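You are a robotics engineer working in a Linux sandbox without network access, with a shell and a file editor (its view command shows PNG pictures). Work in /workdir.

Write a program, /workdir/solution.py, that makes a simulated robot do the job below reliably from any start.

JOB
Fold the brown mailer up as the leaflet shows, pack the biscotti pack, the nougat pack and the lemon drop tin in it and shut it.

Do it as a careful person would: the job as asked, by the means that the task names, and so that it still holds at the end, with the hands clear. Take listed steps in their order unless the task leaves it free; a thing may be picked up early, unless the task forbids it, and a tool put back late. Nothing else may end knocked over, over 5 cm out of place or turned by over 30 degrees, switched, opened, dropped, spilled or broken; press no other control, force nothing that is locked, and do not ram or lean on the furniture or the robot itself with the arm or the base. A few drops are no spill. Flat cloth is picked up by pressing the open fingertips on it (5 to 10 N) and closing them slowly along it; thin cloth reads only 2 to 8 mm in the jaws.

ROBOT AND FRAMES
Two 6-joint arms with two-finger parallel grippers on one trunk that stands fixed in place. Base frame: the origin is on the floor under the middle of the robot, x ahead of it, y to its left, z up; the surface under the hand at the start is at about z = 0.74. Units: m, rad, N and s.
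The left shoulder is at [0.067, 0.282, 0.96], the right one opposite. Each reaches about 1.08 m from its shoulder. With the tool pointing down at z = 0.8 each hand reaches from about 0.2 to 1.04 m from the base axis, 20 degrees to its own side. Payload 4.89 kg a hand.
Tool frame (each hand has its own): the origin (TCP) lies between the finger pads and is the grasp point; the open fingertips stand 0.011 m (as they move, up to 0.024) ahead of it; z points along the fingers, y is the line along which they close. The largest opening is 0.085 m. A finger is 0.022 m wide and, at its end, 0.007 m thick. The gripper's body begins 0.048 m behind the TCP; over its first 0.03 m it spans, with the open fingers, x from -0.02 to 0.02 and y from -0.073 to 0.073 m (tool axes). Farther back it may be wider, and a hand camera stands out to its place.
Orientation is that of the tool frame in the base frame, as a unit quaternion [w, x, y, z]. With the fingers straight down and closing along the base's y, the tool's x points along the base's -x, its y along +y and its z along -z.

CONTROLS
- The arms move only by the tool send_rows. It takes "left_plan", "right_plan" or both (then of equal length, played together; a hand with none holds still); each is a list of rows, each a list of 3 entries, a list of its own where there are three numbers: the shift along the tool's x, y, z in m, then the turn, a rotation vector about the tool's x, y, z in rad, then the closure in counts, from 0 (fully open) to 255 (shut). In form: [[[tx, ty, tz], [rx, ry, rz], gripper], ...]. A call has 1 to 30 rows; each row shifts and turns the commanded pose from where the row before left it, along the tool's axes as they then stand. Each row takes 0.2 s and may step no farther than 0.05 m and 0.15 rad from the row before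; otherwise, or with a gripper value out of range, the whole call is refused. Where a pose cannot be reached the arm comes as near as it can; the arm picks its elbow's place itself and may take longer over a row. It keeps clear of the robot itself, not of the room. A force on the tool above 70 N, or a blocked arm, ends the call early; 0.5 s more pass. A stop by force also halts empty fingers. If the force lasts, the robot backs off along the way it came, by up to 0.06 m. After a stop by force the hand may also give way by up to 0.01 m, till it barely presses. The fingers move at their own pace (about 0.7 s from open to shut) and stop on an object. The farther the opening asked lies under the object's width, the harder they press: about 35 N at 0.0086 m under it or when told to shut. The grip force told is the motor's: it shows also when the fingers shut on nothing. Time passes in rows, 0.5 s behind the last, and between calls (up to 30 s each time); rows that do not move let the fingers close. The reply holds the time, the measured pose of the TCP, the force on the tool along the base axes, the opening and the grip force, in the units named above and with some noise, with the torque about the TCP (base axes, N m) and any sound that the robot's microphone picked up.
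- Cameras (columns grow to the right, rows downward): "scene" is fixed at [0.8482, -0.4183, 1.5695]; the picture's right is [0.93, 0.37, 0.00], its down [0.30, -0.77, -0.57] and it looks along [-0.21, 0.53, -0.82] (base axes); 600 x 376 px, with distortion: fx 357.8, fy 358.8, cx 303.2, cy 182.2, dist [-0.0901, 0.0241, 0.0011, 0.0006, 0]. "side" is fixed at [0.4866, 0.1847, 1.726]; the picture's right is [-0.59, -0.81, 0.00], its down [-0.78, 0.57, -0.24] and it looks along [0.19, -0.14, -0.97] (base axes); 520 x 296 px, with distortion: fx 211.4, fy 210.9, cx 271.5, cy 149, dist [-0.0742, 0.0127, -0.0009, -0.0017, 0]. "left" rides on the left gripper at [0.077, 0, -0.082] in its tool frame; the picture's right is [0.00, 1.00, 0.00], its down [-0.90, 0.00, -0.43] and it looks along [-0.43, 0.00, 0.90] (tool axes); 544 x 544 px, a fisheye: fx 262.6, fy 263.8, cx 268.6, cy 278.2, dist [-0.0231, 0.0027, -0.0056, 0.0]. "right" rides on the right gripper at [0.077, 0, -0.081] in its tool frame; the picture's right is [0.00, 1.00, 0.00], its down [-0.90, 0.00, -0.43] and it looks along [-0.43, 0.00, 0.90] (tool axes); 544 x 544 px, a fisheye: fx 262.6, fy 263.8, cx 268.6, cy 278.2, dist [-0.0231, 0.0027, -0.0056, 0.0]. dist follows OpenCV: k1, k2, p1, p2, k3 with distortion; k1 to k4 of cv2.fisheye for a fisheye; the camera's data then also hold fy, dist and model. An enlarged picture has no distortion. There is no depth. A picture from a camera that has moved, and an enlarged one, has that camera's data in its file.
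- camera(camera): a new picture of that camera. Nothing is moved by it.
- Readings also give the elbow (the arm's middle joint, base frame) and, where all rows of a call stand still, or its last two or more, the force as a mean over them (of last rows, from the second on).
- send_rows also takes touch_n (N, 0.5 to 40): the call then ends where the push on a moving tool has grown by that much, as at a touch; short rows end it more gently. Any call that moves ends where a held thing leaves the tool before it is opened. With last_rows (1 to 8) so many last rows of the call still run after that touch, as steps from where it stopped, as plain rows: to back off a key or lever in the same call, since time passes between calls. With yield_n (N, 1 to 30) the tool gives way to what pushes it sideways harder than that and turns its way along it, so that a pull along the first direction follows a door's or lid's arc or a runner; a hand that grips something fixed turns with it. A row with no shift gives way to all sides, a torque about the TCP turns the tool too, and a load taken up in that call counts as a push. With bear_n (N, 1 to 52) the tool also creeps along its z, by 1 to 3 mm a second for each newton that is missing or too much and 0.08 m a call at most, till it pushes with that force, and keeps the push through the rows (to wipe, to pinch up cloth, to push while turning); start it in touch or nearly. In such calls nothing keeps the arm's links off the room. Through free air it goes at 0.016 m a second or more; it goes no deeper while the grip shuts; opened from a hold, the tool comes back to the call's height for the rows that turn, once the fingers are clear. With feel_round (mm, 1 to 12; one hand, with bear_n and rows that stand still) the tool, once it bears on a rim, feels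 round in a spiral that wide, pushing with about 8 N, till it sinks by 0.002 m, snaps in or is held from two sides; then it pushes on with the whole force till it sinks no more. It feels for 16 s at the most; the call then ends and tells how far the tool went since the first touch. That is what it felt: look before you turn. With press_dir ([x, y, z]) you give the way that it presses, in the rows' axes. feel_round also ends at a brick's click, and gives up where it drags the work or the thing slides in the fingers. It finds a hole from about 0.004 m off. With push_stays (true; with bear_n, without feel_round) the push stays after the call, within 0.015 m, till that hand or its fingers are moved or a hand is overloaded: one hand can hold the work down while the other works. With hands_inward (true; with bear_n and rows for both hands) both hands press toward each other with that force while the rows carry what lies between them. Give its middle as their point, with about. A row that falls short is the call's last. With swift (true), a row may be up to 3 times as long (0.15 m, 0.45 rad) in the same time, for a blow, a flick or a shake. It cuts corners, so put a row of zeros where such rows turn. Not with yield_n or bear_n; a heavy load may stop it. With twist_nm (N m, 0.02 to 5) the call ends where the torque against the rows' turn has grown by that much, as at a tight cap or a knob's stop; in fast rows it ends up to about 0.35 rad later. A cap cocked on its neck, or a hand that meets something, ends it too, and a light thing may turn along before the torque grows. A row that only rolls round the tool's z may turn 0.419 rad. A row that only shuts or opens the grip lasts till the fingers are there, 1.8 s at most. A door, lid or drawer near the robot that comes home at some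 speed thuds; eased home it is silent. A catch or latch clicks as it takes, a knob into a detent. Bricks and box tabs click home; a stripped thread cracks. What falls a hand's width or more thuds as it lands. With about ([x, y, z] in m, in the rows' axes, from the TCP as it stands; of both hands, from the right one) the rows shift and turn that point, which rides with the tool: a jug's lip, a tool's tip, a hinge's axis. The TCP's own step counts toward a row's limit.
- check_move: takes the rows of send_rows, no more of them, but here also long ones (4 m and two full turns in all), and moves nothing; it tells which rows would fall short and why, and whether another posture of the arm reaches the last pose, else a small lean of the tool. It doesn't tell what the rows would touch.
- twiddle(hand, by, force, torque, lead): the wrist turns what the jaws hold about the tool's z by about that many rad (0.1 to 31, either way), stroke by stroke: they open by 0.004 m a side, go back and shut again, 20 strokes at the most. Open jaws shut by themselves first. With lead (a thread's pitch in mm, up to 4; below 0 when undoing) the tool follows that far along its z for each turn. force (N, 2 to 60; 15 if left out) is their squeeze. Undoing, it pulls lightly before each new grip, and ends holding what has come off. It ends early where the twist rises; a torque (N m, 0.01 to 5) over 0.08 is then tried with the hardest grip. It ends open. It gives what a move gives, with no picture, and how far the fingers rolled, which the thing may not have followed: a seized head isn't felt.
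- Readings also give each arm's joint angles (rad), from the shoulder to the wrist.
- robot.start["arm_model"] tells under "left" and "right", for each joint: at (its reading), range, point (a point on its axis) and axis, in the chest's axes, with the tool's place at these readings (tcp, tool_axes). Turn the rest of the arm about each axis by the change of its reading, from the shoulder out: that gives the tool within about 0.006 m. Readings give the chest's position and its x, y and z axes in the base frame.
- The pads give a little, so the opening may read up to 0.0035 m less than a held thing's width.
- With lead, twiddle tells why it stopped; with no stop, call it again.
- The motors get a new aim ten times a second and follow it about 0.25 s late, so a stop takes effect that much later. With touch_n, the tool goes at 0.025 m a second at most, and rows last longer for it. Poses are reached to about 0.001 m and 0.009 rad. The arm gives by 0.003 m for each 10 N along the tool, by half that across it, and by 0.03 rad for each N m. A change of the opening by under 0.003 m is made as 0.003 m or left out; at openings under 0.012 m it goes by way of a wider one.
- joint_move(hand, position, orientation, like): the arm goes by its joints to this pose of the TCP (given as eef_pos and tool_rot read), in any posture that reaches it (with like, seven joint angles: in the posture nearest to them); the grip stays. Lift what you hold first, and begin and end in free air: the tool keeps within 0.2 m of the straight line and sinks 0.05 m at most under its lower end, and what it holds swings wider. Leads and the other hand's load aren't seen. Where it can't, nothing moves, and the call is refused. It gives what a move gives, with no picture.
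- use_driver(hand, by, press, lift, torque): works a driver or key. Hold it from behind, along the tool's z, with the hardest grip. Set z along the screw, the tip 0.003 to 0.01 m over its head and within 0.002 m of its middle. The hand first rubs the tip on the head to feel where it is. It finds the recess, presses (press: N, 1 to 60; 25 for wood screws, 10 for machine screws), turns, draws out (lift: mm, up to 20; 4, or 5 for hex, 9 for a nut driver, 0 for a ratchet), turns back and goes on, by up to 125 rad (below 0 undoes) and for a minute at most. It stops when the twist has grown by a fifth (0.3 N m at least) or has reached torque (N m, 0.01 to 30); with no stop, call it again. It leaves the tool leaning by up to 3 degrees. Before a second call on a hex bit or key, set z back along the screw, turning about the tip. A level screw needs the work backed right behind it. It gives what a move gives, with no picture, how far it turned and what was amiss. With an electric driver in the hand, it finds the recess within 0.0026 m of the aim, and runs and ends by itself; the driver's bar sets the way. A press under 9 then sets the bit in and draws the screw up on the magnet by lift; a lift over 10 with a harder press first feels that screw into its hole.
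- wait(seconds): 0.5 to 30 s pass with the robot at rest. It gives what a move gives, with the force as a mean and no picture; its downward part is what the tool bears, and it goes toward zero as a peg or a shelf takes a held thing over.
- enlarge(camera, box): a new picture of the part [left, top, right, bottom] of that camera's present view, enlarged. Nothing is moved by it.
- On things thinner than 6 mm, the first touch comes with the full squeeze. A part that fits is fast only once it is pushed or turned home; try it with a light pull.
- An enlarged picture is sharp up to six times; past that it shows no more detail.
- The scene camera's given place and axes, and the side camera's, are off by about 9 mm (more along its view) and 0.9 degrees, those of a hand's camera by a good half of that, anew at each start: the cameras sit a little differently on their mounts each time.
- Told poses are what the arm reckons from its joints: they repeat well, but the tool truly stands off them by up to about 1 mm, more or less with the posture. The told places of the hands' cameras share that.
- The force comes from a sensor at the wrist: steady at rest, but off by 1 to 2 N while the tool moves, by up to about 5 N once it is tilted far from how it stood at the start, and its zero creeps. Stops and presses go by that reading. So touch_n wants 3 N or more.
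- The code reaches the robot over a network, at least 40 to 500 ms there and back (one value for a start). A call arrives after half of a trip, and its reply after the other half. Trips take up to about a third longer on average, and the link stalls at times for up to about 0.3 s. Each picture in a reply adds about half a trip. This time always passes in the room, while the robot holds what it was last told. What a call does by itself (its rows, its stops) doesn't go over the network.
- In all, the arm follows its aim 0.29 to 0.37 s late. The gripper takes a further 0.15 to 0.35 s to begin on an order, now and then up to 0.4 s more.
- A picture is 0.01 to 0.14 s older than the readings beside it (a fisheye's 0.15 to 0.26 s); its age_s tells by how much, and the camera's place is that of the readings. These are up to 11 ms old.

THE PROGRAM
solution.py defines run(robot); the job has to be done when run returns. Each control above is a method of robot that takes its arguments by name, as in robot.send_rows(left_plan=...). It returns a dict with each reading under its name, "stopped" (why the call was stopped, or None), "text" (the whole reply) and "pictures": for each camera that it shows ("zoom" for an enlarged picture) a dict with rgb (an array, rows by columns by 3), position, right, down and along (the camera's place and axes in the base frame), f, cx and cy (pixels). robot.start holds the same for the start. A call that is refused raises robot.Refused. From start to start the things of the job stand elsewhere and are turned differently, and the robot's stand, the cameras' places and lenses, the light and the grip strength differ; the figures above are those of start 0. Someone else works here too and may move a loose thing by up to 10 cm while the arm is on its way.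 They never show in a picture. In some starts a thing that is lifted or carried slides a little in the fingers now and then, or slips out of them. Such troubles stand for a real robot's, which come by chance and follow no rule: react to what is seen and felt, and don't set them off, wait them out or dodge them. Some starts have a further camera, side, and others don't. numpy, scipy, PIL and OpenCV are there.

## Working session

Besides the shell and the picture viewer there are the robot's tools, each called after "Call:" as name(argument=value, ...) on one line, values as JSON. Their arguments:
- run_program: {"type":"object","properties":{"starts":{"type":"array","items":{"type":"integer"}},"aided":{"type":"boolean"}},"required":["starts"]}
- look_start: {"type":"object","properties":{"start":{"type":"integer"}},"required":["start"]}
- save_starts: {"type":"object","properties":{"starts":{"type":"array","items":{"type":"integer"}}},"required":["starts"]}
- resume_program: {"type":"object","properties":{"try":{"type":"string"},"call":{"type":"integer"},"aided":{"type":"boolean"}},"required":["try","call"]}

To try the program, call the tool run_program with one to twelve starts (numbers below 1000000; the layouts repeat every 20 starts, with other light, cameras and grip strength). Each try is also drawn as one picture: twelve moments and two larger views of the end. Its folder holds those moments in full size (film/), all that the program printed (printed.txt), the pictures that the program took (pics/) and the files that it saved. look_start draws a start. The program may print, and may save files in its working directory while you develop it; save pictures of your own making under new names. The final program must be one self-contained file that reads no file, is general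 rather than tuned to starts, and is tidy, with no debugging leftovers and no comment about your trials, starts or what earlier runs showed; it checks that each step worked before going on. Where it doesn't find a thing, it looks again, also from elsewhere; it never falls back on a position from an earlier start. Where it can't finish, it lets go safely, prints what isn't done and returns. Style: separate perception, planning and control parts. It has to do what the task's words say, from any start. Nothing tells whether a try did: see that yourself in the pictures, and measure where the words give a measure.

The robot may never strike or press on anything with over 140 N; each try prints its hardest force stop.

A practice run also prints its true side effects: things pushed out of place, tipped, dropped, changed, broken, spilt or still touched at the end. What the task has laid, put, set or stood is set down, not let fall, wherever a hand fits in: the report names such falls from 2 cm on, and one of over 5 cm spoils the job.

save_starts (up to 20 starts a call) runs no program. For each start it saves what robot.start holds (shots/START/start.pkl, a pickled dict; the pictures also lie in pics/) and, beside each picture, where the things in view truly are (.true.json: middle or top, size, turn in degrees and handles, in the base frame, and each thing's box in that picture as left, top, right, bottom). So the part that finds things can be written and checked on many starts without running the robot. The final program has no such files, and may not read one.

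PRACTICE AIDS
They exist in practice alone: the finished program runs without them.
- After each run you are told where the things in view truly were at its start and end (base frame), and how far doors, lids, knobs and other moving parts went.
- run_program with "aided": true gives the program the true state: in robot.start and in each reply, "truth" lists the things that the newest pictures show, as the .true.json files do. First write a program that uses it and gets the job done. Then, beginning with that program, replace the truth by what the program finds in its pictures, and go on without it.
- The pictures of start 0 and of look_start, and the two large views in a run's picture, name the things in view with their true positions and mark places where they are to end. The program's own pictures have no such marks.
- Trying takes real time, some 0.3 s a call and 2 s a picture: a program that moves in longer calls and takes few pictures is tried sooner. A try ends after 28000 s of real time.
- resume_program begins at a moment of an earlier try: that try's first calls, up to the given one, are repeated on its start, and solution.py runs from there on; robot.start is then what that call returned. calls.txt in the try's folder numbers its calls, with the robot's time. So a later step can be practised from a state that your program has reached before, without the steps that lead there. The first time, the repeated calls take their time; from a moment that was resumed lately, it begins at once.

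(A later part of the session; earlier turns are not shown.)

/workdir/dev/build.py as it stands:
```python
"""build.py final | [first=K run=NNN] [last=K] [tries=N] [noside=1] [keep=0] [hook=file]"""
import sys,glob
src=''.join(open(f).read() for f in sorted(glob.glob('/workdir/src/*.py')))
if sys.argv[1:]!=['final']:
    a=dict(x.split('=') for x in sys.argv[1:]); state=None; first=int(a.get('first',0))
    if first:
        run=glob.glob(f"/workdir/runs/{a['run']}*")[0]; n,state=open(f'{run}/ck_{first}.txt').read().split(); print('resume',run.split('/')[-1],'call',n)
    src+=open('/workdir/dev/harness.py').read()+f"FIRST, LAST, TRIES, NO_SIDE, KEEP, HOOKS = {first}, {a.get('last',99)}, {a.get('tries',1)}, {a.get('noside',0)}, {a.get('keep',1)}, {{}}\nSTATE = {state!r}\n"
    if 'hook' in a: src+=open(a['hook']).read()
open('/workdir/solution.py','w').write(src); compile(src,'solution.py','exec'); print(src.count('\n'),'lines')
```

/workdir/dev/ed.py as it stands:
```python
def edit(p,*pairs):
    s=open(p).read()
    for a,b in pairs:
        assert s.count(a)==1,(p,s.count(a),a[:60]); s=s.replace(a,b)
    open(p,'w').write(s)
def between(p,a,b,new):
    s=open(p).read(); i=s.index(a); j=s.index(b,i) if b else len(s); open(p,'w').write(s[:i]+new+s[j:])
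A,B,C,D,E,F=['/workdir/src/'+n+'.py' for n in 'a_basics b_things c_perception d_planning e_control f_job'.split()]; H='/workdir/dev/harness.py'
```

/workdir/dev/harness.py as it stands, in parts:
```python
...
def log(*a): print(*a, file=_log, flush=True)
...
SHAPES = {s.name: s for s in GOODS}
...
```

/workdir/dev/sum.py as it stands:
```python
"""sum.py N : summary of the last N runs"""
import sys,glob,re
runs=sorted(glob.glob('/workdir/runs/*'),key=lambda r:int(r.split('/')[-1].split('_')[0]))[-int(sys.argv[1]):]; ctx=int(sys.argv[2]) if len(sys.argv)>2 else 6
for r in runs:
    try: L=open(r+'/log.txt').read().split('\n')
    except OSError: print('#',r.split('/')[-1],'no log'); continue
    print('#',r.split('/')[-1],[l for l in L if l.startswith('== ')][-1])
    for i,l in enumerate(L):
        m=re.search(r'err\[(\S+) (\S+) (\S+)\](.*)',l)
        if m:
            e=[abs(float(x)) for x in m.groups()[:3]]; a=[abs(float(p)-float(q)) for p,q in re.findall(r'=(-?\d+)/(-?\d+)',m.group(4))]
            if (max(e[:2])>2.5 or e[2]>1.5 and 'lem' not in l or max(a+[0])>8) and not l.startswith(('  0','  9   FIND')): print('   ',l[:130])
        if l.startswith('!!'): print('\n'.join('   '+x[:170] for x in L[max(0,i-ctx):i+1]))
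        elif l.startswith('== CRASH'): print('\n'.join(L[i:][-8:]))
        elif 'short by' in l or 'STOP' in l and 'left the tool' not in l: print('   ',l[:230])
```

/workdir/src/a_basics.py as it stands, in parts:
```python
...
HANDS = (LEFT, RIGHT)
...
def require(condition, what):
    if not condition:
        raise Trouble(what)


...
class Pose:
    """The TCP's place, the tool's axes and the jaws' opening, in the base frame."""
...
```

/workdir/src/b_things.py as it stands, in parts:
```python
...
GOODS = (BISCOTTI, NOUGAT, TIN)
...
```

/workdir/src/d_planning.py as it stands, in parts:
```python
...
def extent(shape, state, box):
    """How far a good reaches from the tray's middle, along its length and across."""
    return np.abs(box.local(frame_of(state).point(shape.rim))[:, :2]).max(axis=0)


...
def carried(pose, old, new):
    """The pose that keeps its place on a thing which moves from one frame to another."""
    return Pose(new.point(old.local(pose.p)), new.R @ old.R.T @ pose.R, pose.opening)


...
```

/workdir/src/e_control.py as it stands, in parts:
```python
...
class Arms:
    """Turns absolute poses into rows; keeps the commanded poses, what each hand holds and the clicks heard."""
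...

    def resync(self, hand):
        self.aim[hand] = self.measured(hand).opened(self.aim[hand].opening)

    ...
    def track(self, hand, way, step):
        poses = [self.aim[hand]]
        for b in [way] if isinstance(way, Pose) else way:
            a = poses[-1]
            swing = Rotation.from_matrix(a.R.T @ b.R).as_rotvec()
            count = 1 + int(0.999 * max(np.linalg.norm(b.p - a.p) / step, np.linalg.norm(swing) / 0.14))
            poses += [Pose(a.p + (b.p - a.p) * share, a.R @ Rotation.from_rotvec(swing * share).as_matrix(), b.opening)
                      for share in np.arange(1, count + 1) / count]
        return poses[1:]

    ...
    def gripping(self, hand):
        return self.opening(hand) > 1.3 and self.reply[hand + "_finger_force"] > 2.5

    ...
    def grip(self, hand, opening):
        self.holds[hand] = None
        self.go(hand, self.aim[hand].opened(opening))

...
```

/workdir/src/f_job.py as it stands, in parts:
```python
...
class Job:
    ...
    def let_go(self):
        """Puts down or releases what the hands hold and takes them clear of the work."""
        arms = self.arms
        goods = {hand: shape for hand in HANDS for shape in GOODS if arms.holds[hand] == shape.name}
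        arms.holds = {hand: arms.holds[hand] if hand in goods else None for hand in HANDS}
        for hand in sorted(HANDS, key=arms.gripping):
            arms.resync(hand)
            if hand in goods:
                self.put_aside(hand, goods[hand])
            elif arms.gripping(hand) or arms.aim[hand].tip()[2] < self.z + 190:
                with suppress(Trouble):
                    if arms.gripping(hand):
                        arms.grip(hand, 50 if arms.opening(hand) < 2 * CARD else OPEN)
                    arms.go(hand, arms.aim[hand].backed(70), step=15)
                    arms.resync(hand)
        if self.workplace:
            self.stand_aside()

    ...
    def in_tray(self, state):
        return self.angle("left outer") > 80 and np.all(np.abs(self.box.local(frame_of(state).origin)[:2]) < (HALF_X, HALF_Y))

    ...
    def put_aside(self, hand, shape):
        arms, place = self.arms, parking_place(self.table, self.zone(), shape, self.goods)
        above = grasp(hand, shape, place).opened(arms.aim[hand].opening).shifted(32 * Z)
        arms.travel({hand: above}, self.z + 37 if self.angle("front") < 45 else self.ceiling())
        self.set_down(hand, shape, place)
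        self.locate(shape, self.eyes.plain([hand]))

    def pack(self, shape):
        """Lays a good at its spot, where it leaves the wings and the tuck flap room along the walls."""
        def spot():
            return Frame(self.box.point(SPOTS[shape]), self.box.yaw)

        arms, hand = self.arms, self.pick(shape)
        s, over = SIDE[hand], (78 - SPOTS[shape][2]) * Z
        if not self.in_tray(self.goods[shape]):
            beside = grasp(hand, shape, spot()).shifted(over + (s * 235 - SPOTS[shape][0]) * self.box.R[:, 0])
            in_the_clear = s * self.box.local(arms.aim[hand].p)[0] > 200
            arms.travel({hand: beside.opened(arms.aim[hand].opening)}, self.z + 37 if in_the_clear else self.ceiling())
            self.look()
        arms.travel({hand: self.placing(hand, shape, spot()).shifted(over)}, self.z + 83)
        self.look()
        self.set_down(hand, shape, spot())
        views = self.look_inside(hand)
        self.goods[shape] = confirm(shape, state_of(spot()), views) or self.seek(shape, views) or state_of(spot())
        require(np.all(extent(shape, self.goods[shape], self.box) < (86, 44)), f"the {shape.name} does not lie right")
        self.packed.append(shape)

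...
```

```bash
cd /workdir && head -c 9000 runs/056*/log.txt
```

```text
== 1 bring the blank to the workplace (call 19, 21 s)
 20 arrive<travel L[-231 -104 199]w85 R[251 26 200]w85 box[-1 -1]0 bis[-269 164 -0]-43 nou[-289 51 -0]21 lem[129 270 -0]-85
 21 arrive<travel L[-271 165 87]w70 R[252 25 275]w0
 22   CONF bis err[1.8 0.3 0.4]
 23 arrive<travel L[-269 164 42]w70
 24 pick<set_up L[-269 164 11]w70
 26 grip<clasp L[-269 164 6]w42 g0
 27 grip<clasp L[-269 164 5]w38 g4
 28 grip<clasp L[-269 164 5]w38 g14
 29   CONF bis err[0.1 0.2 0.3]
 30 pick<set_up L[-268 165 21]w38 bis[-268 164 16]-43
 31 arrive<travel L[-318 151 37]w33 bis[-299 156 -0]-67 STOP  the held thing left the tool; the commanded pose is now the measured 
!! While trying to bring the blank to the workplace: the biscotti pack slipped from the left hand.
 32 let_go L[-318 151 107]w33
 33 arrive<travel L[-231 -104 200]w85 R[252 26 200]w85
 37   LOOK mai err[0.9 1.1 -0.1] bare0.00 0.2s
 37   FIND bis err[0.7 0.7 -0.3] 0.4s
 38 arrive<travel L[-231 -104 200]w85 R[252 27 200]w85
 39 arrive<travel L[-299 156 88]w70 R[252 26 275]w0
 40 arrive<travel L[-298 156 86]w70
 41   CONF bis err[0.4 0.1 -0.2]
 42 arrive<travel L[-298 155 42]w70
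 43 pick<set_up L[-298 155 11]w70
 45 grip<clasp L[-298 155 6]w42 g0
 46 grip<clasp L[-298 155 5]w38 g4
 47 grip<clasp L[-298 155 5]w38 g15
 48   CONF bis err[-0.5 0.1 -0.2]
 49 pick<set_up L[-298 155 21]w38 bis[-299 156 16]-67
 50 arrive<travel L[-368 136 37]w32 bis[-337 144 -0]81 STOP  the held thing left the tool; the commanded pose is now the measured 
!! While trying to bring the blank to the workplace: the biscotti pack slipped from the left hand.
 51 let_go L[-369 136 107]w32
 52 arrive<travel L[-231 -105 200]w85 R[252 26 200]w85
 56   LOOK mai err[0.9 1.0 -0.1] bare0.00 0.2s
 56   FIND bis err[-0.7 1.0 -1.9] 0.4s
 57 arrive<travel L[-231 -103 200]w85 R[252 26 200]w85
 58 arrive<travel L[-336 145 87]w70 R[252 26 275]w0
 59   CONF bis err[-0.3 -0.3 -0.5]
 60 arrive<travel L[-337 144 41]w70
 61 pick<set_up L[-337 144 12]w70
 63 grip<clasp L[-337 145 6]w42 g0
 64 grip<clasp L[-337 145 5]w38 g5
 65 grip<clasp L[-337 144 6]w38 g15
 66   CONF bis err[-0.4 -0.5 0.4]
 67 pick<set_up L[-336 145 21]w38 bis[-337 146 15]80 tilt1
 68 arrive<travel L[-419 122 37]w38 bis[-418 123 31]16
 69   CONF bis err[-0.7 -1.2 -0.0]
 70 arrive<set_down L[-418 121 19]w38 bis[-417 122 14]15
 71 set_down<put_aside L[-419 122 5]w38 bis[-418 122 -0]16
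 72 grip<set_down L[-419 122 5]w44
 73 set_down<put_aside L[-419 122 80]w44
 74   CONF bis err[0.5 -1.0 -0.2]
 75 let_go<set_up L[-418 122 150]w44
 76 arrive<travel L[-231 -103 200]w85 R[252 26 200]w85
 77 arrive<travel L[-288 51 85]w62 R[251 26 275]w0
 78   CONF nou err[-0.1 1.3 0.3]
 79 arrive<travel L[-289 52 41]w62
 80 pick<set_up L[-288 51 10]w62
 82 grip<clasp L[-289 51 6]w34 g0
 83 grip<clasp L[-289 52 5]w29 g4
 84 grip<clasp L[-289 51 6]w29 g15
 85   CONF nou err[0.3 0.2 -0.4]
 86 pick<set_up L[-289 51 21]w29 nou[-288 51 16]21
 87 arrive<travel L[-354 15 36]w25 nou[-329 30 -0]46 STOP  the held thing left the tool; the commanded pose is now the measured 
!! While trying to bring the blank to the workplace: the nougat pack slipped from the left hand.
 88 let_go L[-354 15 106]w25
 89 arrive<travel L[-231 -104 201]w85 R[252 26 200]w85
 93   LOOK mai err[0.8 1.0 -0.1] bare0.00 0.2s
 94 arrive<travel L[-231 -104 200]w85 R[251 27 199]w85
 95 arrive<travel L[-289 53 85]w62 R[252 26 275]w0
 96   CONF nou None
 96   FIND nou err[-0.2 0.3 -0.4] 0.3s
 97 arrive<travel L[-329 30 85]w62 R[252 26 275]w0
 98   CONF nou err[-0.1 0.0 -0.5]
 99 arrive<travel L[-329 30 40]w62
100 pick<set_up L[-330 29 10]w62
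102 grip<clasp L[-330 29 6]w35 g0
103 grip<clasp L[-330 29 5]w29 g3
104 grip<clasp L[-330 29 5]w29 g15
105   CONF nou err[0.6 0.6 -0.5]
106 pick<set_up L[-329 29 21]w29 nou[-329 30 16]46
107 arrive<travel L[-392 -7 38]w24 nou[-365 10 -0]68 STOP  the held thing left the tool; the commanded pose is now the measured 
!! While trying to bring the blank to the workplace: the nougat pack slipped from the left hand.
108 let_go L[-392 -7 108]w24
109 arrive<travel L[-231 -104 200]w85 R[251 26 200]w85
113   LOOK mai err[0.8 1.1 -0.1] bare0.00 0.2s
113   FIND nou err[0.1 0.6 -0.2] 0.4s
114 arrive<travel L[-231 -103 200]w85 R[252 27 200]w85
115 arrive<travel L[-366 10 86]w62 R[251 27 275]w0
116   CONF nou err[0.1 -0.1 -0.1]
117 arrive<travel L[-366 10 40]w62
118 pick<set_up L[-365 9 10]w62
120 grip<clasp L[-366 9 5]w35 g0
121 grip<clasp L[-365 9 5]w29 g6
122 grip<clasp L[-366 9 5]w29 g16
123   CONF nou err[0.2 0.6 -0.3]
124 pick<set_up L[-366 9 21]w29 nou[-365 9 16]68
125 arrive<travel L[-424 -26 36]w23 nou[-417 -21 -0]-80 STOP  the held thing left the tool; the commanded pose is now the measured 
!! While trying to bring the blank to the workplace: the nougat pack slipped from the left hand.
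126 let_go L[-424 -26 106]w23
127 arrive<travel L[-231 -103 201]w85 R[252 26 200]w85
131   LOOK mai err[0.9 1.0 -0.1] bare0.00 0.2s
131   FIND nou err[-0.1 0.8 -0.3] 0.4s
132 arrive<travel L[-119 76 72]w64 R[118 77 74]w64
136   LOOK mai err[0.7 1.0 -0.0] bare0.00 0.2s
137 arrive<slide_blank L[-119 77 11]w64 R[119 77 10]w64
138 feel<slide_blank L[-119.1 77.1 3.6]w64
139 feel<slide_blank L[-119.0 77.1 3.7]w64
140 feel<slide_blank R[119.0 77.0 3.6]w64
141 feel<slide_blank R[118.9 76.9 3.6]w64
142 slide_blank<set_up L[-114 76 4]w64 R[115 76 3]w64
143 slide_blank<set_up L[-114 76 4]w64 R[114 77 3]w65 RF[1 -0 3]
144 slide_blank<set_up L[-112 77 4]w64 R[114 77 3]w65 box[0 -1]0
145 slide_blank<set_up L[-112 76 4]w64 R[113 77 3]w65 RF[3 1 3]
146 slide_blank<set_up L[-112 76 4]w65 LF[-4 1 -0] R[112 77 4]w65 RF[4 1 1] box[-1 -1]0
147 slide_blank<set_up L[-112 76 4]w65 LF[-7 0 0] R[112 77 4]w66 RF[6 -0 3]
148 slide_blank<set_up L[-233 44 93]w64 R[-5 105 94]w64 box[-100 -1]15
149 arrive<travel L[-250 -40 199]w85 R[250 -40 201]w85 box[-1 -1]0
153   LOOK mai err[1.3 0.6 -0.2] bare0.00 0.2s
157   CALIB err[0.9 0.1 -0.2] scene[6.8 -1.2 -16.2 0.6 -0.0 0.5] side[-0.4 -6.1 -8.8 0.1 -0.4 0.4]
== END (call 157, 189 s)
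```

```bash
cd /workdir && cat > tmp/hook_gentle.py <<'EOF'
def _track(self, hand, way, step):
    loaded = self.holds[hand] in SHAPES
    poses = [self.aim[hand]]
    for b in [way] if isinstance(way, Pose) else way:
        a = poses[-1]
        swing = Rotation.from_matrix(a.R.T @ b.R).as_rotvec()
        count = 1 + int(0.999 * max(np.linalg.norm(b.p - a.p) / (min(step, 12) if loaded else step), np.linalg.norm(swing) / (0.06 if loaded else 0.14)))
        poses += [Pose(a.p + (b.p - a.p) * share, a.R @ Rotation.from_rotvec(swing * share).as_matrix(), b.opening) for share in np.arange(1, count + 1) / count]
    return poses[1:]
Arms.track = _track
def _clasp(self, hand, thing, width):
    self.grip(hand, width + 4)
    self.grip(hand, width - 2)
    self.grip(hand, width - 10)
    log('grip force', self.reply[hand + "_finger_force"])
    require(self.gripping(hand), f"the {hand} hand missed the {thing}")
    self.holds[hand] = thing
Arms.clasp = _clasp
EOF
python3 dev/build.py first=1 run=055_start15 last=1 tries=8 keep=0 hook=tmp/hook_gentle.py; head -22 runs/055_start15/calls.txt | cut -c1-150
```

```text
resume 055_start15 call 15
1789 lines
1 0.1 s camera
2 0.3 s camera
3 4.0 s send_rows
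4 6.2 s send_rows
5 7.5 s send_rows
6 12.5 s send_rows
7 12.6 s camera
8 12.8 s camera
9 18.3 s send_rows
10 18.5 s camera
11 18.7 s camera
12 20.0 s camera
13 20.4 s camera
14 20.7 s enlarge
15 20.9 s enlarge
16 26.6 s send_rows
17 30.2 s send_rows
18 30.3 s camera
19 31.8 s send_rows
20 33.8 s send_rows
21 33.9 s camera
22 35.6 s send_rows
```

Call:
resume_program(try="055_start15", call=15, aided=true)

```text
start 15: the program ran to its end; ended at 121 s after 74 calls; force stops 0; side effects: none; picture: runs/057_start15/film.png
truly, at the start (base frame, m): brown mailer middle [0.473, -0.095, 0.741], turned -105.0 degrees; biscotti pack middle [0.702, 0.121, 0.751], turned -148.0 degrees; brown mailer inside top [0.477, -0.096, 0.743], turned -105.0 degrees; nougat pack middle [0.598, 0.169, 0.749], turned -84.0 degrees; lemon drop tin middle [0.701, -0.291, 0.75], turned 170.0 degrees; brown mailer left inner wall middle [0.523, 0.09, 0.741], turned to 0.0 degrees (shut 90.0, open 0.0); brown mailer left wall top middle [0.515, 0.059, 0.741], turned to 0.0 degrees (shut 90.0, open 0.0); brown mailer left outer wall middle [0.506, 0.028, 0.741], turned to -0.0 degrees (shut 90.0, open 0.0); brown mailer left back ear middle [0.583, -0.002, 0.741], turned to 0.0 degrees (shut 90.0, open 0.0); brown mailer left front ear middle [0.425, 0.041, 0.741], turned to -0.0 degrees (shut 90.0, open 0.0); brown mailer right lid wing middle [0.604, -0.243, 0.741], turned to 0.0 degrees (shut 90.0, open 0.0); brown mailer right back ear middle [0.521, -0.231, 0.741], turned to 0.0 degrees (shut 90.0, open 0.0); brown mailer right inner wall middle [0.423, -0.28, 0.741], turned to 0.0 degrees (shut 90.0, open 0.0); brown mailer right wall top middle [0.431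, -0.249, 0.741], turned to 0.0 degrees (shut 90.0, open 0.0); brown mailer left lid wing middle [0.661, -0.034, 0.741], turned to 0.0 degrees (shut 90.0, open 0.0); brown mailer right outer wall middle [0.44, -0.218, 0.741], turned to -0.0 degrees (shut 90.0, open 0.0)
truly, at the end (base frame, m): brown mailer middle [0.499, 0.001, 0.741], turned -90.0 degrees; biscotti pack middle [0.7, 0.276, 0.751], turned 90.0 degrees; brown mailer inside top [0.503, 0.001, 0.743], turned -90.0 degrees; nougat pack middle [0.564, 0.32, 0.749], turned 0.0 degrees; lemon drop tin middle [0.701, -0.291, 0.75], turned 170.0 degrees; brown mailer right inner wall middle [0.498, -0.191, 0.742], turned to 0.0 degrees (shut 90.0, open 0.0); brown mailer left inner wall middle [0.499, 0.193, 0.742], turned to 0.0 degrees (shut 90.0, open 0.0); brown mailer left wall top middle [0.499, 0.161, 0.742], turned to 0.0 degrees (shut 90.0, open 0.0); brown mailer right wall top middle [0.498, -0.159, 0.742], turned to 0.0 degrees (shut 90.0, open 0.0); brown mailer left outer wall middle [0.499, 0.129, 0.742], turned to 0.0 degrees (shut 90.0, open 0.0); brown mailer right outer wall middle [0.498, -0.126, 0.742], turned to 0.0 degrees (shut 90.0, open 0.0); brown mailer left front ear middle [0.417, 0.12, 0.742], turned to 0.0 degrees (shut 90.0, open 0.0); brown mailer right front ear middle [0.417, -0.117, 0.742], turned to 0.0 degrees (shut 90.0, open 0.0); brown mailer left back ear middle [0.581, 0.119, 0.742], turned to -0.0 degrees (shut 90.0, open 0.0); brown mailer right back ear middle [0.58, -0.118, 0.742], turned to 0.5 degrees (shut 90.0, open 0.0); brown mailer left lid wing middle [0.664, 0.109, 0.742], turned to 0.0 degrees (shut 90.0, open 0.0)
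truly, parts that move: brown mailer left inner wall turns from 90 (shut) to 0 (open) degrees: 0 at the start, 0 to 0 on the way, 0 at the end; brown mailer left wall top turns from 90 (shut) to 0 (open) degrees: 0 at the start, 0 to 0 on the way, 0 at the end; brown mailer left outer wall turns from 90 (shut) to 0 (open) degrees: -0 at the start, -0 to -0 on the way, 0 at the end; brown mailer left back ear turns from 90 (shut) to 0 (open) degrees: 0 at the start, 0 to 0.5 on the way, -0 at the end; brown mailer left front ear turns from 90 (shut) to 0 (open) degrees: -0 at the start, -0 to -0 on the way, 0 at the end; brown mailer right lid wing turns from 90 (shut) to 0 (open) degrees: 0 at the start, 0 to 0 on the way, 0 at the end; brown mailer right back ear turns from 90 (shut) to 0 (open) degrees: 0 at the start, 0 to 0.5 on the way, 0.5 at the end; brown mailer right inner wall turns from 90 (shut) to 0 (open) degrees: 0 at the start, 0 to 0 on the way, 0 at the end
```

```bash
cd /workdir && head -40 runs/057*/log.txt | cut -c1-140
```

```text
== 1 bring the blank to the workplace (call 19, 21 s)
 20 arrive<travel L[-231 -104 199]w85 R[251 26 200]w85 box[-1 -1]0 bis[-269 164 -0]-43 nou[-289 51 -0]21 lem[129 270 -0]-85
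 21 arrive<travel L[-271 164 88]w70 R[252 25 275]w0
 22 arrive<travel L[-268 165 86]w70
 23   CONF bis err[1.0 0.4 0.4]
 24 arrive<travel L[-269 164 42]w70
 25 pick<set_up L[-269 164 11]w70
 27 grip<_clasp L[-269 164 5]w42
 28 grip<_clasp L[-269 164 5]w38
 29 grip<_clasp L[-269 164 5]w37
grip force 24.8
 30   CONF bis err[0.1 0.2 0.4]
 31 pick<set_up L[-269 164 21]w37 bis[-269 164 16]-43
 32 arrive<travel L[-385 131 37]w37 bis[-385 131 32]42 tilt1
 33 arrive<travel L[-418 121 36]w37 bis[-418 121 31]15 tilt1
 34   CONF bis err[-0.2 -0.9 0.2]
 35 arrive<set_down L[-418 122 19]w37 bis[-418 122 13]15
 36 set_down<put_aside L[-419 121 5]w37 bis[-419 121 -0]16
 37 set_down<put_aside L[-419 122 5]w37
 38 grip<set_down L[-418 122 5]w44
 39 set_down<put_aside L[-418 121 81]w44
 40   CONF bis err[0.8 -1.1 0.2]
 41 let_go<set_up L[-418 122 150]w44
 42 arrive<travel L[-231 -103 200]w85 R[252 26 200]w85
 43 arrive<travel L[-289 51 85]w62 R[252 27 275]w0
 44   CONF nou err[-0.1 0.9 0.3]
 45 arrive<travel L[-289 52 40]w62
 46 pick<set_up L[-289 51 11]w62
 48 grip<_clasp L[-289 51 6]w35
 49 grip<_clasp L[-289 51 6]w29
 50 grip<_clasp L[-289 51 6]w29
grip force 24.8
 51   CONF nou err[0.4 0.0 -0.1]
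 52 pick<set_up L[-289 51 21]w29 nou[-289 51 16]21
 53 arrive<travel L[-426 -22 37]w29 nou[-426 -21 31]-75
 54   CONF nou err[0.5 0.6 0.4]
 55 arrive<set_down L[-426 -21 19]w29 nou[-426 -21 13]-75 tilt1
 56 set_down<put_aside L[-425 -20 6]w29 nou[-426 -20 -0]-75
 57 set_down<put_aside L[-425 -21 6]w29
 58 set_down<put_aside L[-425 -21 6]w29
```

```bash
cd /workdir && sed '/^def _clasp/,$d' tmp/hook_gentle.py > tmp/hook_gentle2.py && python3 dev/build.py first=1 run=055_start15 last=1 tries=3 keep=0 hook=tmp/hook_gentle2.py
```

```text
resume 055_start15 call 15
1781 lines
```

Call:
resume_program(try="055_start15", call=15, aided=true)

```text
start 15: the program ran to its end; ended at 118 s after 72 calls; force stops 0; side effects: none; picture: runs/058_start15/film.png
truly, at the start (base frame, m): brown mailer middle [0.473, -0.095, 0.741], turned -105.0 degrees; biscotti pack middle [0.702, 0.121, 0.751], turned -148.0 degrees; brown mailer inside top [0.477, -0.096, 0.743], turned -105.0 degrees; nougat pack middle [0.598, 0.169, 0.749], turned -84.0 degrees; lemon drop tin middle [0.701, -0.291, 0.75], turned 170.0 degrees; brown mailer left inner wall middle [0.523, 0.09, 0.741], turned to 0.0 degrees (shut 90.0, open 0.0); brown mailer left wall top middle [0.515, 0.059, 0.741], turned to 0.0 degrees (shut 90.0, open 0.0); brown mailer left outer wall middle [0.506, 0.028, 0.741], turned to -0.0 degrees (shut 90.0, open 0.0); brown mailer left back ear middle [0.583, -0.002, 0.741], turned to 0.0 degrees (shut 90.0, open 0.0); brown mailer left front ear middle [0.425, 0.041, 0.741], turned to -0.0 degrees (shut 90.0, open 0.0); brown mailer right lid wing middle [0.604, -0.243, 0.741], turned to 0.0 degrees (shut 90.0, open 0.0); brown mailer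 right back ear middle [0.521, -0.231, 0.741], turned to 0.0 degrees (shut 90.0, open 0.0); brown mailer right inner wall middle [0.423, -0.28, 0.741], turned to 0.0 degrees (shut 90.0, open 0.0); brown mailer right wall top middle [0.431, -0.249, 0.741], turned to 0.0 degrees (shut 90.0, open 0.0); brown mailer left lid wing middle [0.661, -0.034, 0.741], turned to 0.0 degrees (shut 90.0, open 0.0); brown mailer right outer wall middle [0.44, -0.218, 0.741], turned to -0.0 degrees (shut 90.0, open 0.0)
truly, at the end (base frame, m): brown mailer middle [0.499, 0.001, 0.742], turned -90.0 degrees; biscotti pack middle [0.7, 0.276, 0.751], turned 90.0 degrees; brown mailer inside top [0.503, 0.001, 0.743], turned -90.0 degrees; nougat pack middle [0.56, 0.32, 0.749], turned 0.0 degrees; lemon drop tin middle [0.701, -0.291, 0.75], turned 170.0 degrees; brown mailer left inner wall middle [0.5, 0.193, 0.742], turned to 0.0 degrees (shut 90.0, open 0.0); brown mailer right inner wall middle [0.498, -0.191, 0.742], turned to 0.0 degrees (shut 90.0, open 0.0); brown mailer left wall top middle [0.5, 0.161, 0.742], turned to 0.0 degrees (shut 90.0, open 0.0); brown mailer right wall top middle [0.498, -0.159, 0.742], turned to 0.0 degrees (shut 90.0, open 0.0); brown mailer left outer wall middle [0.5, 0.128, 0.742], turned to 0.0 degrees (shut 90.0, open 0.0); brown mailer right outer wall middle [0.498, -0.127, 0.742], turned to 0.0 degrees (shut 90.0, open 0.0); brown mailer left front ear middle [0.418, 0.12, 0.742], turned to 0.0 degrees (shut 90.0, open 0.0); brown mailer right front ear middle [0.416, -0.117, 0.742], turned to 0.0 degrees (shut 90.0, open 0.0); brown mailer right back ear middle [0.58, -0.118, 0.742], turned to 0.1 degrees (shut 90.0, open 0.0); brown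 mailer left back ear middle [0.581, 0.119, 0.741], turned to -0.0 degrees (shut 90.0, open 0.0); brown mailer right lid wing middle [0.663, -0.108, 0.742], turned to 0.0 degrees (shut 90.0, open 0.0)
truly, parts that move: brown mailer left inner wall turns from 90 (shut) to 0 (open) degrees: 0 at the start, 0 to 0 on the way, 0 at the end; brown mailer left wall top turns from 90 (shut) to 0 (open) degrees: 0 at the start, 0 to 0 on the way, 0 at the end; brown mailer left outer wall turns from 90 (shut) to 0 (open) degrees: -0 at the start, -0 to -0 on the way, 0 at the end; brown mailer left back ear turns from 90 (shut) to 0 (open) degrees: 0 at the start, 0 to 0.4 on the way, -0 at the end; brown mailer left front ear turns from 90 (shut) to 0 (open) degrees: -0 at the start, -0 to -0 on the way, 0 at the end; brown mailer right lid wing turns from 90 (shut) to 0 (open) degrees: 0 at the start, 0 to 0 on the way, 0 at the end; brown mailer right back ear turns from 90 (shut) to 0 (open) degrees: 0 at the start, 0 to 0.1 on the way, 0.1 at the end; brown mailer right inner wall turns from 90 (shut) to 0 (open) degrees: 0 at the start, 0 to 0 on the way, 0 at the end
```

```bash
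cd /workdir && python3 dev/sum.py 1 3
```

```text
# 058_start15 == END (call 87, 116 s)
```

```bash
cd /workdir
python3 - <<'EOF'
exec(open('dev/ed.py').read())
edit(E,("""        poses = [self.aim[hand]]
        for b in [way]""","""        \"\"\"Close-set poses along a way; a hand that carries a good goes gently.\"\"\"
        step, twist = (min(step, 12), 0.06) if self.carried(hand) else (step, 0.14)
        poses = [self.aim[hand]]
        for b in [way]"""),
("np.linalg.norm(swing) / 0.14))","np.linalg.norm(swing) / twist))"),
("""    def resync(self, hand):""","""    def carried(self, hand):
        return next((shape for shape in GOODS if shape.name == self.holds[hand]), None)

    def resync(self, hand):"""))
edit(F,("""        goods = {hand: shape for hand in HANDS for shape in GOODS if arms.holds[hand] == shape.name}
        arms.holds = {hand: arms.holds[hand] if hand in goods else None for hand in HANDS}
""","""        arms.holds = {hand: arms.holds[hand] if arms.carried(hand) else None for hand in HANDS}
"""),("""            if hand in goods:
                self.put_aside(hand, goods[hand])""","""            if arms.carried(hand):
                self.put_aside(hand, arms.carried(hand))"""),
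("""    def pack(self, shape):
        \"\"\"Lays""","""    def lay_in(self, shape):
        \"\"\"Lays"""),
("""        require(np.all(extent(shape, self.goods[shape], self.box) < (86, 44)), f"the {shape.name} does not lie right")
""","""
    def pack(self, shape):
        for _ in range(3):
            self.lay_in(shape)
            if np.all(extent(shape, self.goods[shape], self.box) < (86, 44)):
                break
        require(self.in_tray(self.goods[shape]), f"the {shape.name} is not in the mailer")
"""))
EOF
python3 dev/build.py tries=4 && python3 dev/smoke.py 12 0 2>&1 | tail -3
```

```text
1781 lines
293 calls 
== END (call 504, 0 s)
```

Call:
run_program(starts=[12,15], aided=true)

```text
start 12: the program ran to its end; ended at 1152 s after 604 calls; force stops 0; side effects: none; picture: runs/059_start12/film.png
truly, at the start (base frame, m): brown mailer middle [0.589, 0.145, 0.741], turned -87.0 degrees; biscotti pack middle [0.762, 0.471, 0.751], turned -133.0 degrees; brown mailer inside top [0.593, 0.145, 0.743], turned -87.0 degrees; nougat pack middle [0.606, 0.496, 0.749], turned -27.0 degrees; lemon drop tin middle [0.714, -0.056, 0.75], turned 91.0 degrees; brown mailer right inner wall middle [0.599, -0.046, 0.741], turned to 0.0 degrees (shut 90.0, open 0.0); brown mailer right wall top middle [0.597, -0.015, 0.741], turned to 0.0 degrees (shut 90.0, open 0.0); brown mailer right outer wall middle [0.596, 0.018, 0.741], turned to -0.0 degrees (shut 90.0, open 0.0); brown mailer right front ear middle [0.514, 0.023, 0.741], turned to -0.0 degrees (shut 90.0, open 0.0); brown mailer right back ear middle [0.677, 0.031, 0.741], turned to 0.0 degrees (shut 90.0, open 0.0); brown mailer left inner wall middle [0.58, 0.336, 0.741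], turned to 0.0 degrees (shut 90.0, open 0.0); brown mailer left wall top middle [0.582, 0.305, 0.741], turned to 0.0 degrees (shut 90.0, open 0.0); brown mailer right lid wing middle [0.76, 0.045, 0.741], turned to 0.0 degrees (shut 90.0, open 0.0); brown mailer left outer wall middle [0.583, 0.272, 0.741], turned to -0.0 degrees (shut 90.0, open 0.0); brown mailer left back ear middle [0.665, 0.268, 0.741], turned to 0.0 degrees (shut 90.0, open 0.0); brown mailer front wall middle [0.507, 0.141, 0.741], turned to -0.0 degrees (shut 90.0, open 0.0)
truly, at the end (base frame, m): brown mailer middle [0.585, -0.006, 0.741], turned -98.0 degrees; biscotti pack middle [0.588, 0.018, 0.754], turned -98.0 degrees; brown mailer inside top [0.589, -0.006, 0.743], turned -98.0 degrees; nougat pack middle [0.588, 0.017, 0.774], turned -98.0 degrees; lemon drop tin middle [0.577, -0.063, 0.753], turned 82.0 degrees; brown mailer right wall top middle [0.572, -0.1, 0.799], turned to 93.2 degrees (shut 90.0, open 0.0); brown mailer left wall top middle [0.598, 0.089, 0.799], turned to 93.4 degrees (shut 90.0, open 0.0); brown mailer right outer wall middle [0.572, -0.103, 0.771], turned to 89.5 degrees (shut 90.0, open 0.0); brown mailer right front ear middle [0.542, -0.096, 0.769], turned to 89.5 degrees (shut 90.0, open 0.0); brown mailer right lid wing middle [0.574, -0.093, 0.776], turned to 88.9 degrees (shut 90.0, open 0.0); brown mailer right inner wall middle [0.573, -0.096, 0.771], turned to 86.1 degrees (shut 90.0, open 0.0); brown mailer left front ear middle [0.567, 0.093, 0.769], turned to 89.5 degrees (shut 90.0, open 0.0); brown mailer right back ear middle [0.602, -0.104, 0.769], turned to 89.5 degrees (shut 90.0, open 0.0); brown mailer left outer wall middle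 [0.598, 0.092, 0.771], turned to 89.5 degrees (shut 90.0, open 0.0); brown mailer left lid wing middle [0.597, 0.08, 0.776], turned to 90.4 degrees (shut 90.0, open 0.0); brown mailer left inner wall middle [0.597, 0.085, 0.771], turned to 85.9 degrees (shut 90.0, open 0.0)
truly, parts that move: brown mailer right inner wall turns from 90 (shut) to 0 (open) degrees: 0 at the start, 0 to 101.9 on the way, 86.1 at the end; brown mailer right wall top turns from 90 (shut) to 0 (open) degrees: 0 at the start, 0 to 95 on the way, 93.2 at the end; brown mailer right outer wall turns from 90 (shut) to 0 (open) degrees: -0 at the start, -0 to 90.4 on the way, 89.5 at the end; brown mailer right front ear turns from 90 (shut) to 0 (open) degrees: -0 at the start, -9 to 150.3 on the way, 89.5 at the end; brown mailer right back ear turns from 90 (shut) to 0 (open) degrees: 0 at the start, -1.3 to 143.6 on the way, 89.5 at the end; brown mailer left inner wall turns from 90 (shut) to 0 (open) degrees: 0 at the start, -1.3 to 100 on the way, 85.9 at the end; brown mailer left wall top turns from 90 (shut) to 0 (open) degrees: 0 at the start, -1.8 to 98.2 on the way, 93.4 at the end; brown mailer right lid wing turns from 90 (shut) to 0 (open) degrees: 0 at the start, 0 to 148.9 on the way, 88.9 at the end
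While trying to bring the blank to the workplace: the lemon drop tin slipped from the right hand.
While trying to bring the blank to the workplace: the lemon drop tin slipped from the right hand.
While trying to pack the nougat pack: the nougat pack slipped from the left hand.
While trying to shut the lid: the lid does not stay shut.

start 15: the program ran to its end; ended at 698 s after 407 calls; force stops 0; side effects: none; picture: runs/059_start15/film.png
truly, at the start (base frame, m): brown mailer middle [0.473, -0.095, 0.741], turned -105.0 degrees; biscotti pack middle [0.702, 0.121, 0.751], turned -148.0 degrees; brown mailer inside top [0.477, -0.096, 0.743], turned -105.0 degrees; nougat pack middle [0.598, 0.169, 0.749], turned -84.0 degrees; lemon drop tin middle [0.701, -0.291, 0.75], turned 170.0 degrees; brown mailer left inner wall middle [0.523, 0.09, 0.741], turned to 0.0 degrees (shut 90.0, open 0.0); brown mailer left wall top middle [0.515, 0.059, 0.741], turned to 0.0 degrees (shut 90.0, open 0.0); brown mailer left outer wall middle [0.506, 0.028, 0.741], turned to -0.0 degrees (shut 90.0, open 0.0); brown mailer left back ear middle [0.583, -0.002, 0.741], turned to 0.0 degrees (shut 90.0, open 0.0); brown mailer left front ear middle [0.425, 0.041, 0.741], turned to -0.0 degrees (shut 90.0, open 0.0); brown mailer right lid wing middle [0.604, -0.243, 0.741], turned to 0.0 degrees (shut 90.0, open 0.0); brown mailer right back ear middle [0.521, -0.231, 0.741], turned to 0.0 degrees (shut 90.0, open 0.0); brown mailer right inner wall middle [0.423, -0.28, 0.741], turned to 0.0 degrees (shut 90.0, open 0.0); brown mailer right wall top middle [0.431, -0.249, 0.741], turned to 0.0 degrees (shut 90.0, open 0.0); brown mailer left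 lid wing middle [0.661, -0.034, 0.741], turned to 0.0 degrees (shut 90.0, open 0.0); brown mailer right outer wall middle [0.44, -0.218, 0.741], turned to -0.0 degrees (shut 90.0, open 0.0)
truly, at the end (base frame, m): brown mailer middle [0.449, 0.003, 0.741], turned -94.0 degrees; biscotti pack middle [0.7, 0.276, 0.751], turned 90.0 degrees; brown mailer inside top [0.453, 0.003, 0.743], turned -94.0 degrees; nougat pack middle [0.56, 0.32, 0.749], turned 0.0 degrees; lemon drop tin middle [0.701, -0.291, 0.75], turned 170.0 degrees; brown mailer right inner wall middle [0.441, -0.116, 0.816], turned to 51.4 degrees (shut 90.0, open 0.0); brown mailer right wall top middle [0.44, -0.132, 0.79], turned to 26.1 degrees (shut 90.0, open 0.0); brown mailer right lid wing middle [0.543, -0.112, 0.84], turned to 0.0 degrees (shut 90.0, open 0.0); brown mailer left inner wall middle [0.462, 0.194, 0.742], turned to 0.0 degrees (shut 90.0, open 0.0); brown mailer left lid wing middle [0.557, 0.104, 0.84], turned to 0.2 degrees (shut 90.0, open 0.0); brown mailer left wall top middle [0.46, 0.162, 0.742], turned to 0.0 degrees (shut 90.0, open 0.0); brown mailer right outer wall middle [0.441, -0.114, 0.764], turned to 50.9 degrees (shut 90.0, open 0.0); brown mailer left front ear middle [0.422, 0.101, 0.772], turned to 87.5 degrees (shut 90.0, open 0.0); brown mailer right back ear middle [0.494, -0.098, 0.778], turned to 83.5 degrees (shut 90.0, open 0.0); brown mailer left outer wall middle [0.457, 0.13, 0.742], turned to 0.5 degrees (shut 90.0, open 0.0); brown mailer left back ear middle [0.506, 0.095, 0.778], turned to 86.8 degrees (shut 90.0, open 0.0)
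truly, parts that move: brown mailer left inner wall turns from 90 (shut) to 0 (open) degrees: 0 at the start, 0 to 0 on the way, 0 at the end; brown mailer left wall top turns from 90 (shut) to 0 (open) degrees: 0 at the start, 0 to 0 on the way, 0 at the end; brown mailer left outer wall turns from 90 (shut) to 0 (open) degrees: -0 at the start, -0 to 0.9 on the way, 0.5 at the end; brown mailer left back ear turns from 90 (shut) to 0 (open) degrees: 0 at the start, -0.8 to 149 on the way, 86.8 at the end; brown mailer left front ear turns from 90 (shut) to 0 (open) degrees: -0 at the start, -7.2 to 150 on the way, 87.5 at the end; brown mailer right lid wing turns from 90 (shut) to 0 (open) degrees: 0 at the start, 0 to 0 on the way, 0 at the end; brown mailer right back ear turns from 90 (shut) to 0 (open) degrees: 0 at the start, -0.8 to 144.2 on the way, 83.5 at the end; brown mailer right inner wall turns from 90 (shut) to 0 (open) degrees: 0 at the start, 0 to 88.8 on the way, 51.4 at the end
While trying to roll and lock the right wall: the right hand missed the side wall.
While trying to roll and lock the right wall: the right hand missed the side wall.
While trying to roll and lock the right wall: the right hand missed the side wall.
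While trying to roll and lock the right wall: the right hand missed the side wall.
```

```bash
cd /workdir && python3 dev/sum.py 2 5
```

```text
# 059_start15 == FAILED 6
    179   LOOK mai err[0.5 -0.6 -0.2] b=52/53 RbE=83/84 RfE=75/88 bare0.01 5.6s
    211   LOOK mai err[0.2 -0.3 -0.2] b=53/54 LbE=90/87 LfE=70/88 bare0.01 4.5s
   252 roll_side<fold_side LF[3 2 -1] R[92 1 20]w45 RF[-9 -1 11] box[3 -6]1
   253 roll_side<fold_side LF[4 1 0] R[93 1 20]w45 RF[-8 -1 12] box[3 -6]2 lid=30 Rin=78
   254 roll_side<fold_side LF[4 -2 1] R[94 4 39]w44 RF[-4 6 12] box[1 -17]-1 lid=27 tuck=2 Rout=84 Rin=62 RbE=86
   255 roll_side<fold_side LF[3 -2 1] R[95 3 39]w44 RF[-5 7 11]
   256 grip<pinch LF[3 -2 1] R[95 3 39]w44 RF[-5 7 12]
   !! While trying to roll and lock the right wall: the right hand missed the side wall.
    265   LOOK mai err[1.2 20.1 -0.6] f=62/82 b=85/62 Rout=50/51 Rtop=45/31 Rin=48/45 bare0.04 6.4s
    270   LOOK mai err[1.2 20.0 -0.5] b=84/62 bare0.05 2.8s
    277   LOOK mai err[0.4 23.8 0.1] f=57/82 Rout=50/51 bare0.06 4.2s
   288 roll_side<fold_side LF[-3 -0 2] R[95 -0 21]w63 RF[1 2 3] Rout=67
   289 roll_side<fold_side R[95 -0 21]w63 RF[1 0 4] Rtop=14 Rin=84
   290 roll_side<fold_side LF[7 -3 5] R[93 0 42]w62 RF[-9 9 13] box[1 -42]0 tilt3 b=50 lid=34 Rtop=18
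   291 roll_side<fold_side LF[6 -4 5] R[94 1 42]w62 RF[-9 9 13]
   292 grip<pinch LF[6 -4 5] R[94 0 42]w62 RF[-9 10 13]
   !! While trying to roll and lock the right wall: the right hand missed the side wall.
    301   LOOK mai err[0.5 17.0 -0.6] f=65/82 b=74/52 Rout=48/51 Rtop=47/27 Rin=50/50 bare0.03 6.4s
    307   LOOK mai err[0.9 17.3 -0.5] f=64/82 b=74/52 bare0.03 2.6s
    323   LOOK mai err[0.7 -0.4 0.0] b=70/53 bare0.01 1.5s
   341 roll_side<fold_side R[96 -0 21]w65 RF[2 -1 5] Rtop=17
   342 roll_side<fold_side R[96 -1 21]w65 RF[1 -0 4] box[-2 -1]0 lid=24 Rin=82
   343 roll_side<fold_side LF[5 -5 7] R[95 1 41]w66 RF[-7 11 10] box[1 -14]0 tilt4 b=52 lid=32 Rtop=20 Rin=84
   344 roll_side<fold_side LF[5 -5 6] R[94 1 41]w66 RF[-8 11 9]
   345 grip<pinch LF[4 -5 6] R[94 1 41]w66 RF[-8 10 10]
   !! While trying to roll and lock the right wall: the right hand missed the side wall.
    354   LOOK mai err[1.0 17.3 0.2] f=65/83 b=75/53 Rout=49/51 Rtop=46/26 Rin=50/50 bare0.03 6.3s
    360   LOOK mai err[1.2 17.8 0.3] f=65/83 b=75/53 bare0.03 2.9s
    376   LOOK mai err[0.7 -0.6 -0.0] b=67/54 bare0.02 1.6s
   394 roll_side<fold_side R[95 -0 21]w64 RF[1 -0 4] Rtop=13
   395 roll_side<fold_side R[96 -0 21]w64 RF[1 1 5] Rtop=16 Rin=85
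   396 roll_side<fold_side LF[4 -5 6] R[94 0 41]w65 RF[-7 11 10] box[1 -15]0 tilt4 b=53 lid=30 tuck=1 Rtop=20
   397 roll_side<fold_side LF[4 -5 6] R[94 0 41]w65 RF[-7 11 10]
   398 grip<pinch LF[4 -5 5] R[94 0 41]w65 RF[-7 11 10]
   !! While trying to roll and lock the right wall: the right hand missed the side wall.
    407   LOOK mai err[0.6 17.0 0.0] f=66/83 b=76/54 Rout=48/51 Rtop=47/26 Rin=50/51 bare0.03 7.2s
# 059_start12 == END (call 604, 1149 s)
     24   CONF lem err[2.6 -1.2 -1.9]
    22 grip<clasp R[206 114 5]w50 g0
    23 grip<clasp R[206 114 5]w46 g39
    24   CONF lem err[2.6 -1.2 -1.9]
    25 pick<set_up R[206 114 21]w46 lem[207 114 16]-2
    26 arrive<travel R[330 153 37]w44 lem[333 159 -0]-6 STOP  the held thing left the tool; the commanded pose is now the measured 
   !! While trying to bring the blank to the workplace: the lemon drop tin slipped from the right hand.
     44   CONF lem err[2.9 -1.2 1.3]
    41 grip<clasp R[333 159 5]w46 g5 STOP  the held thing left the tool; the commanded pose is now the measured 
    42 grip<clasp R[333 159 6]w50 g2 STOP  the held thing left the tool; the commanded pose is now the measured 
    43 grip<clasp R[333 159 5]w46 g39
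    44   CONF lem err[2.9 -1.2 1.3]
    45 pick<set_up R[333 160 21]w44 lem[341 160 -0]-3 STOP  the held thing left the tool; the commanded pose is now the measured 
   !! While trying to bring the blank to the workplace: the lemon drop tin slipped from the right hand.
     62   CONF lem err[2.8 -1.8 -0.6]
    224   LOOK mai err[-0.5 0.2 0.3] b=55/55 RbE=84/84 RfE=78/88 bare0.01 4.7s
   422 pick<lay_in L[-496 46 21]w29 nou[-497 45 15]63
   423 arrive<travel L[-234 -0 82]w29 nou[-235 -0 76]1
   427   LOOK mai err[-0.7 -0.5 -0.6] bare0.01 0.2s
   428   CONF nou err[0.7 0.4 -0.5]
   429 arrive<travel L[-181 0 84]w25 box[1 1]1 nou[-206 -0 -0]1 STOP  the held thing left the tool; the commanded pose is now the measured 
   !! While trying to pack the nougat pack: the nougat pack slipped from the left hand.
    475   CONF lem err[3.1 0.5 0.7]
   567 shut_lid L[1 -48 172]w46 RF[0 -1 17] b=91
   568 ease<shut_lid R[103 -17 86]w0
   569 arrive<travel L[-250 -43 198]w0 R[250 -38 201]w0
   570 arrive<travel L[-250 -41 200]w0
   574   LOOK mai err[-0.8 -1.1 -0.0] lid=86/91 bare0.01 1.8s
   !! While trying to shut the lid: the lid does not stay shut.
```

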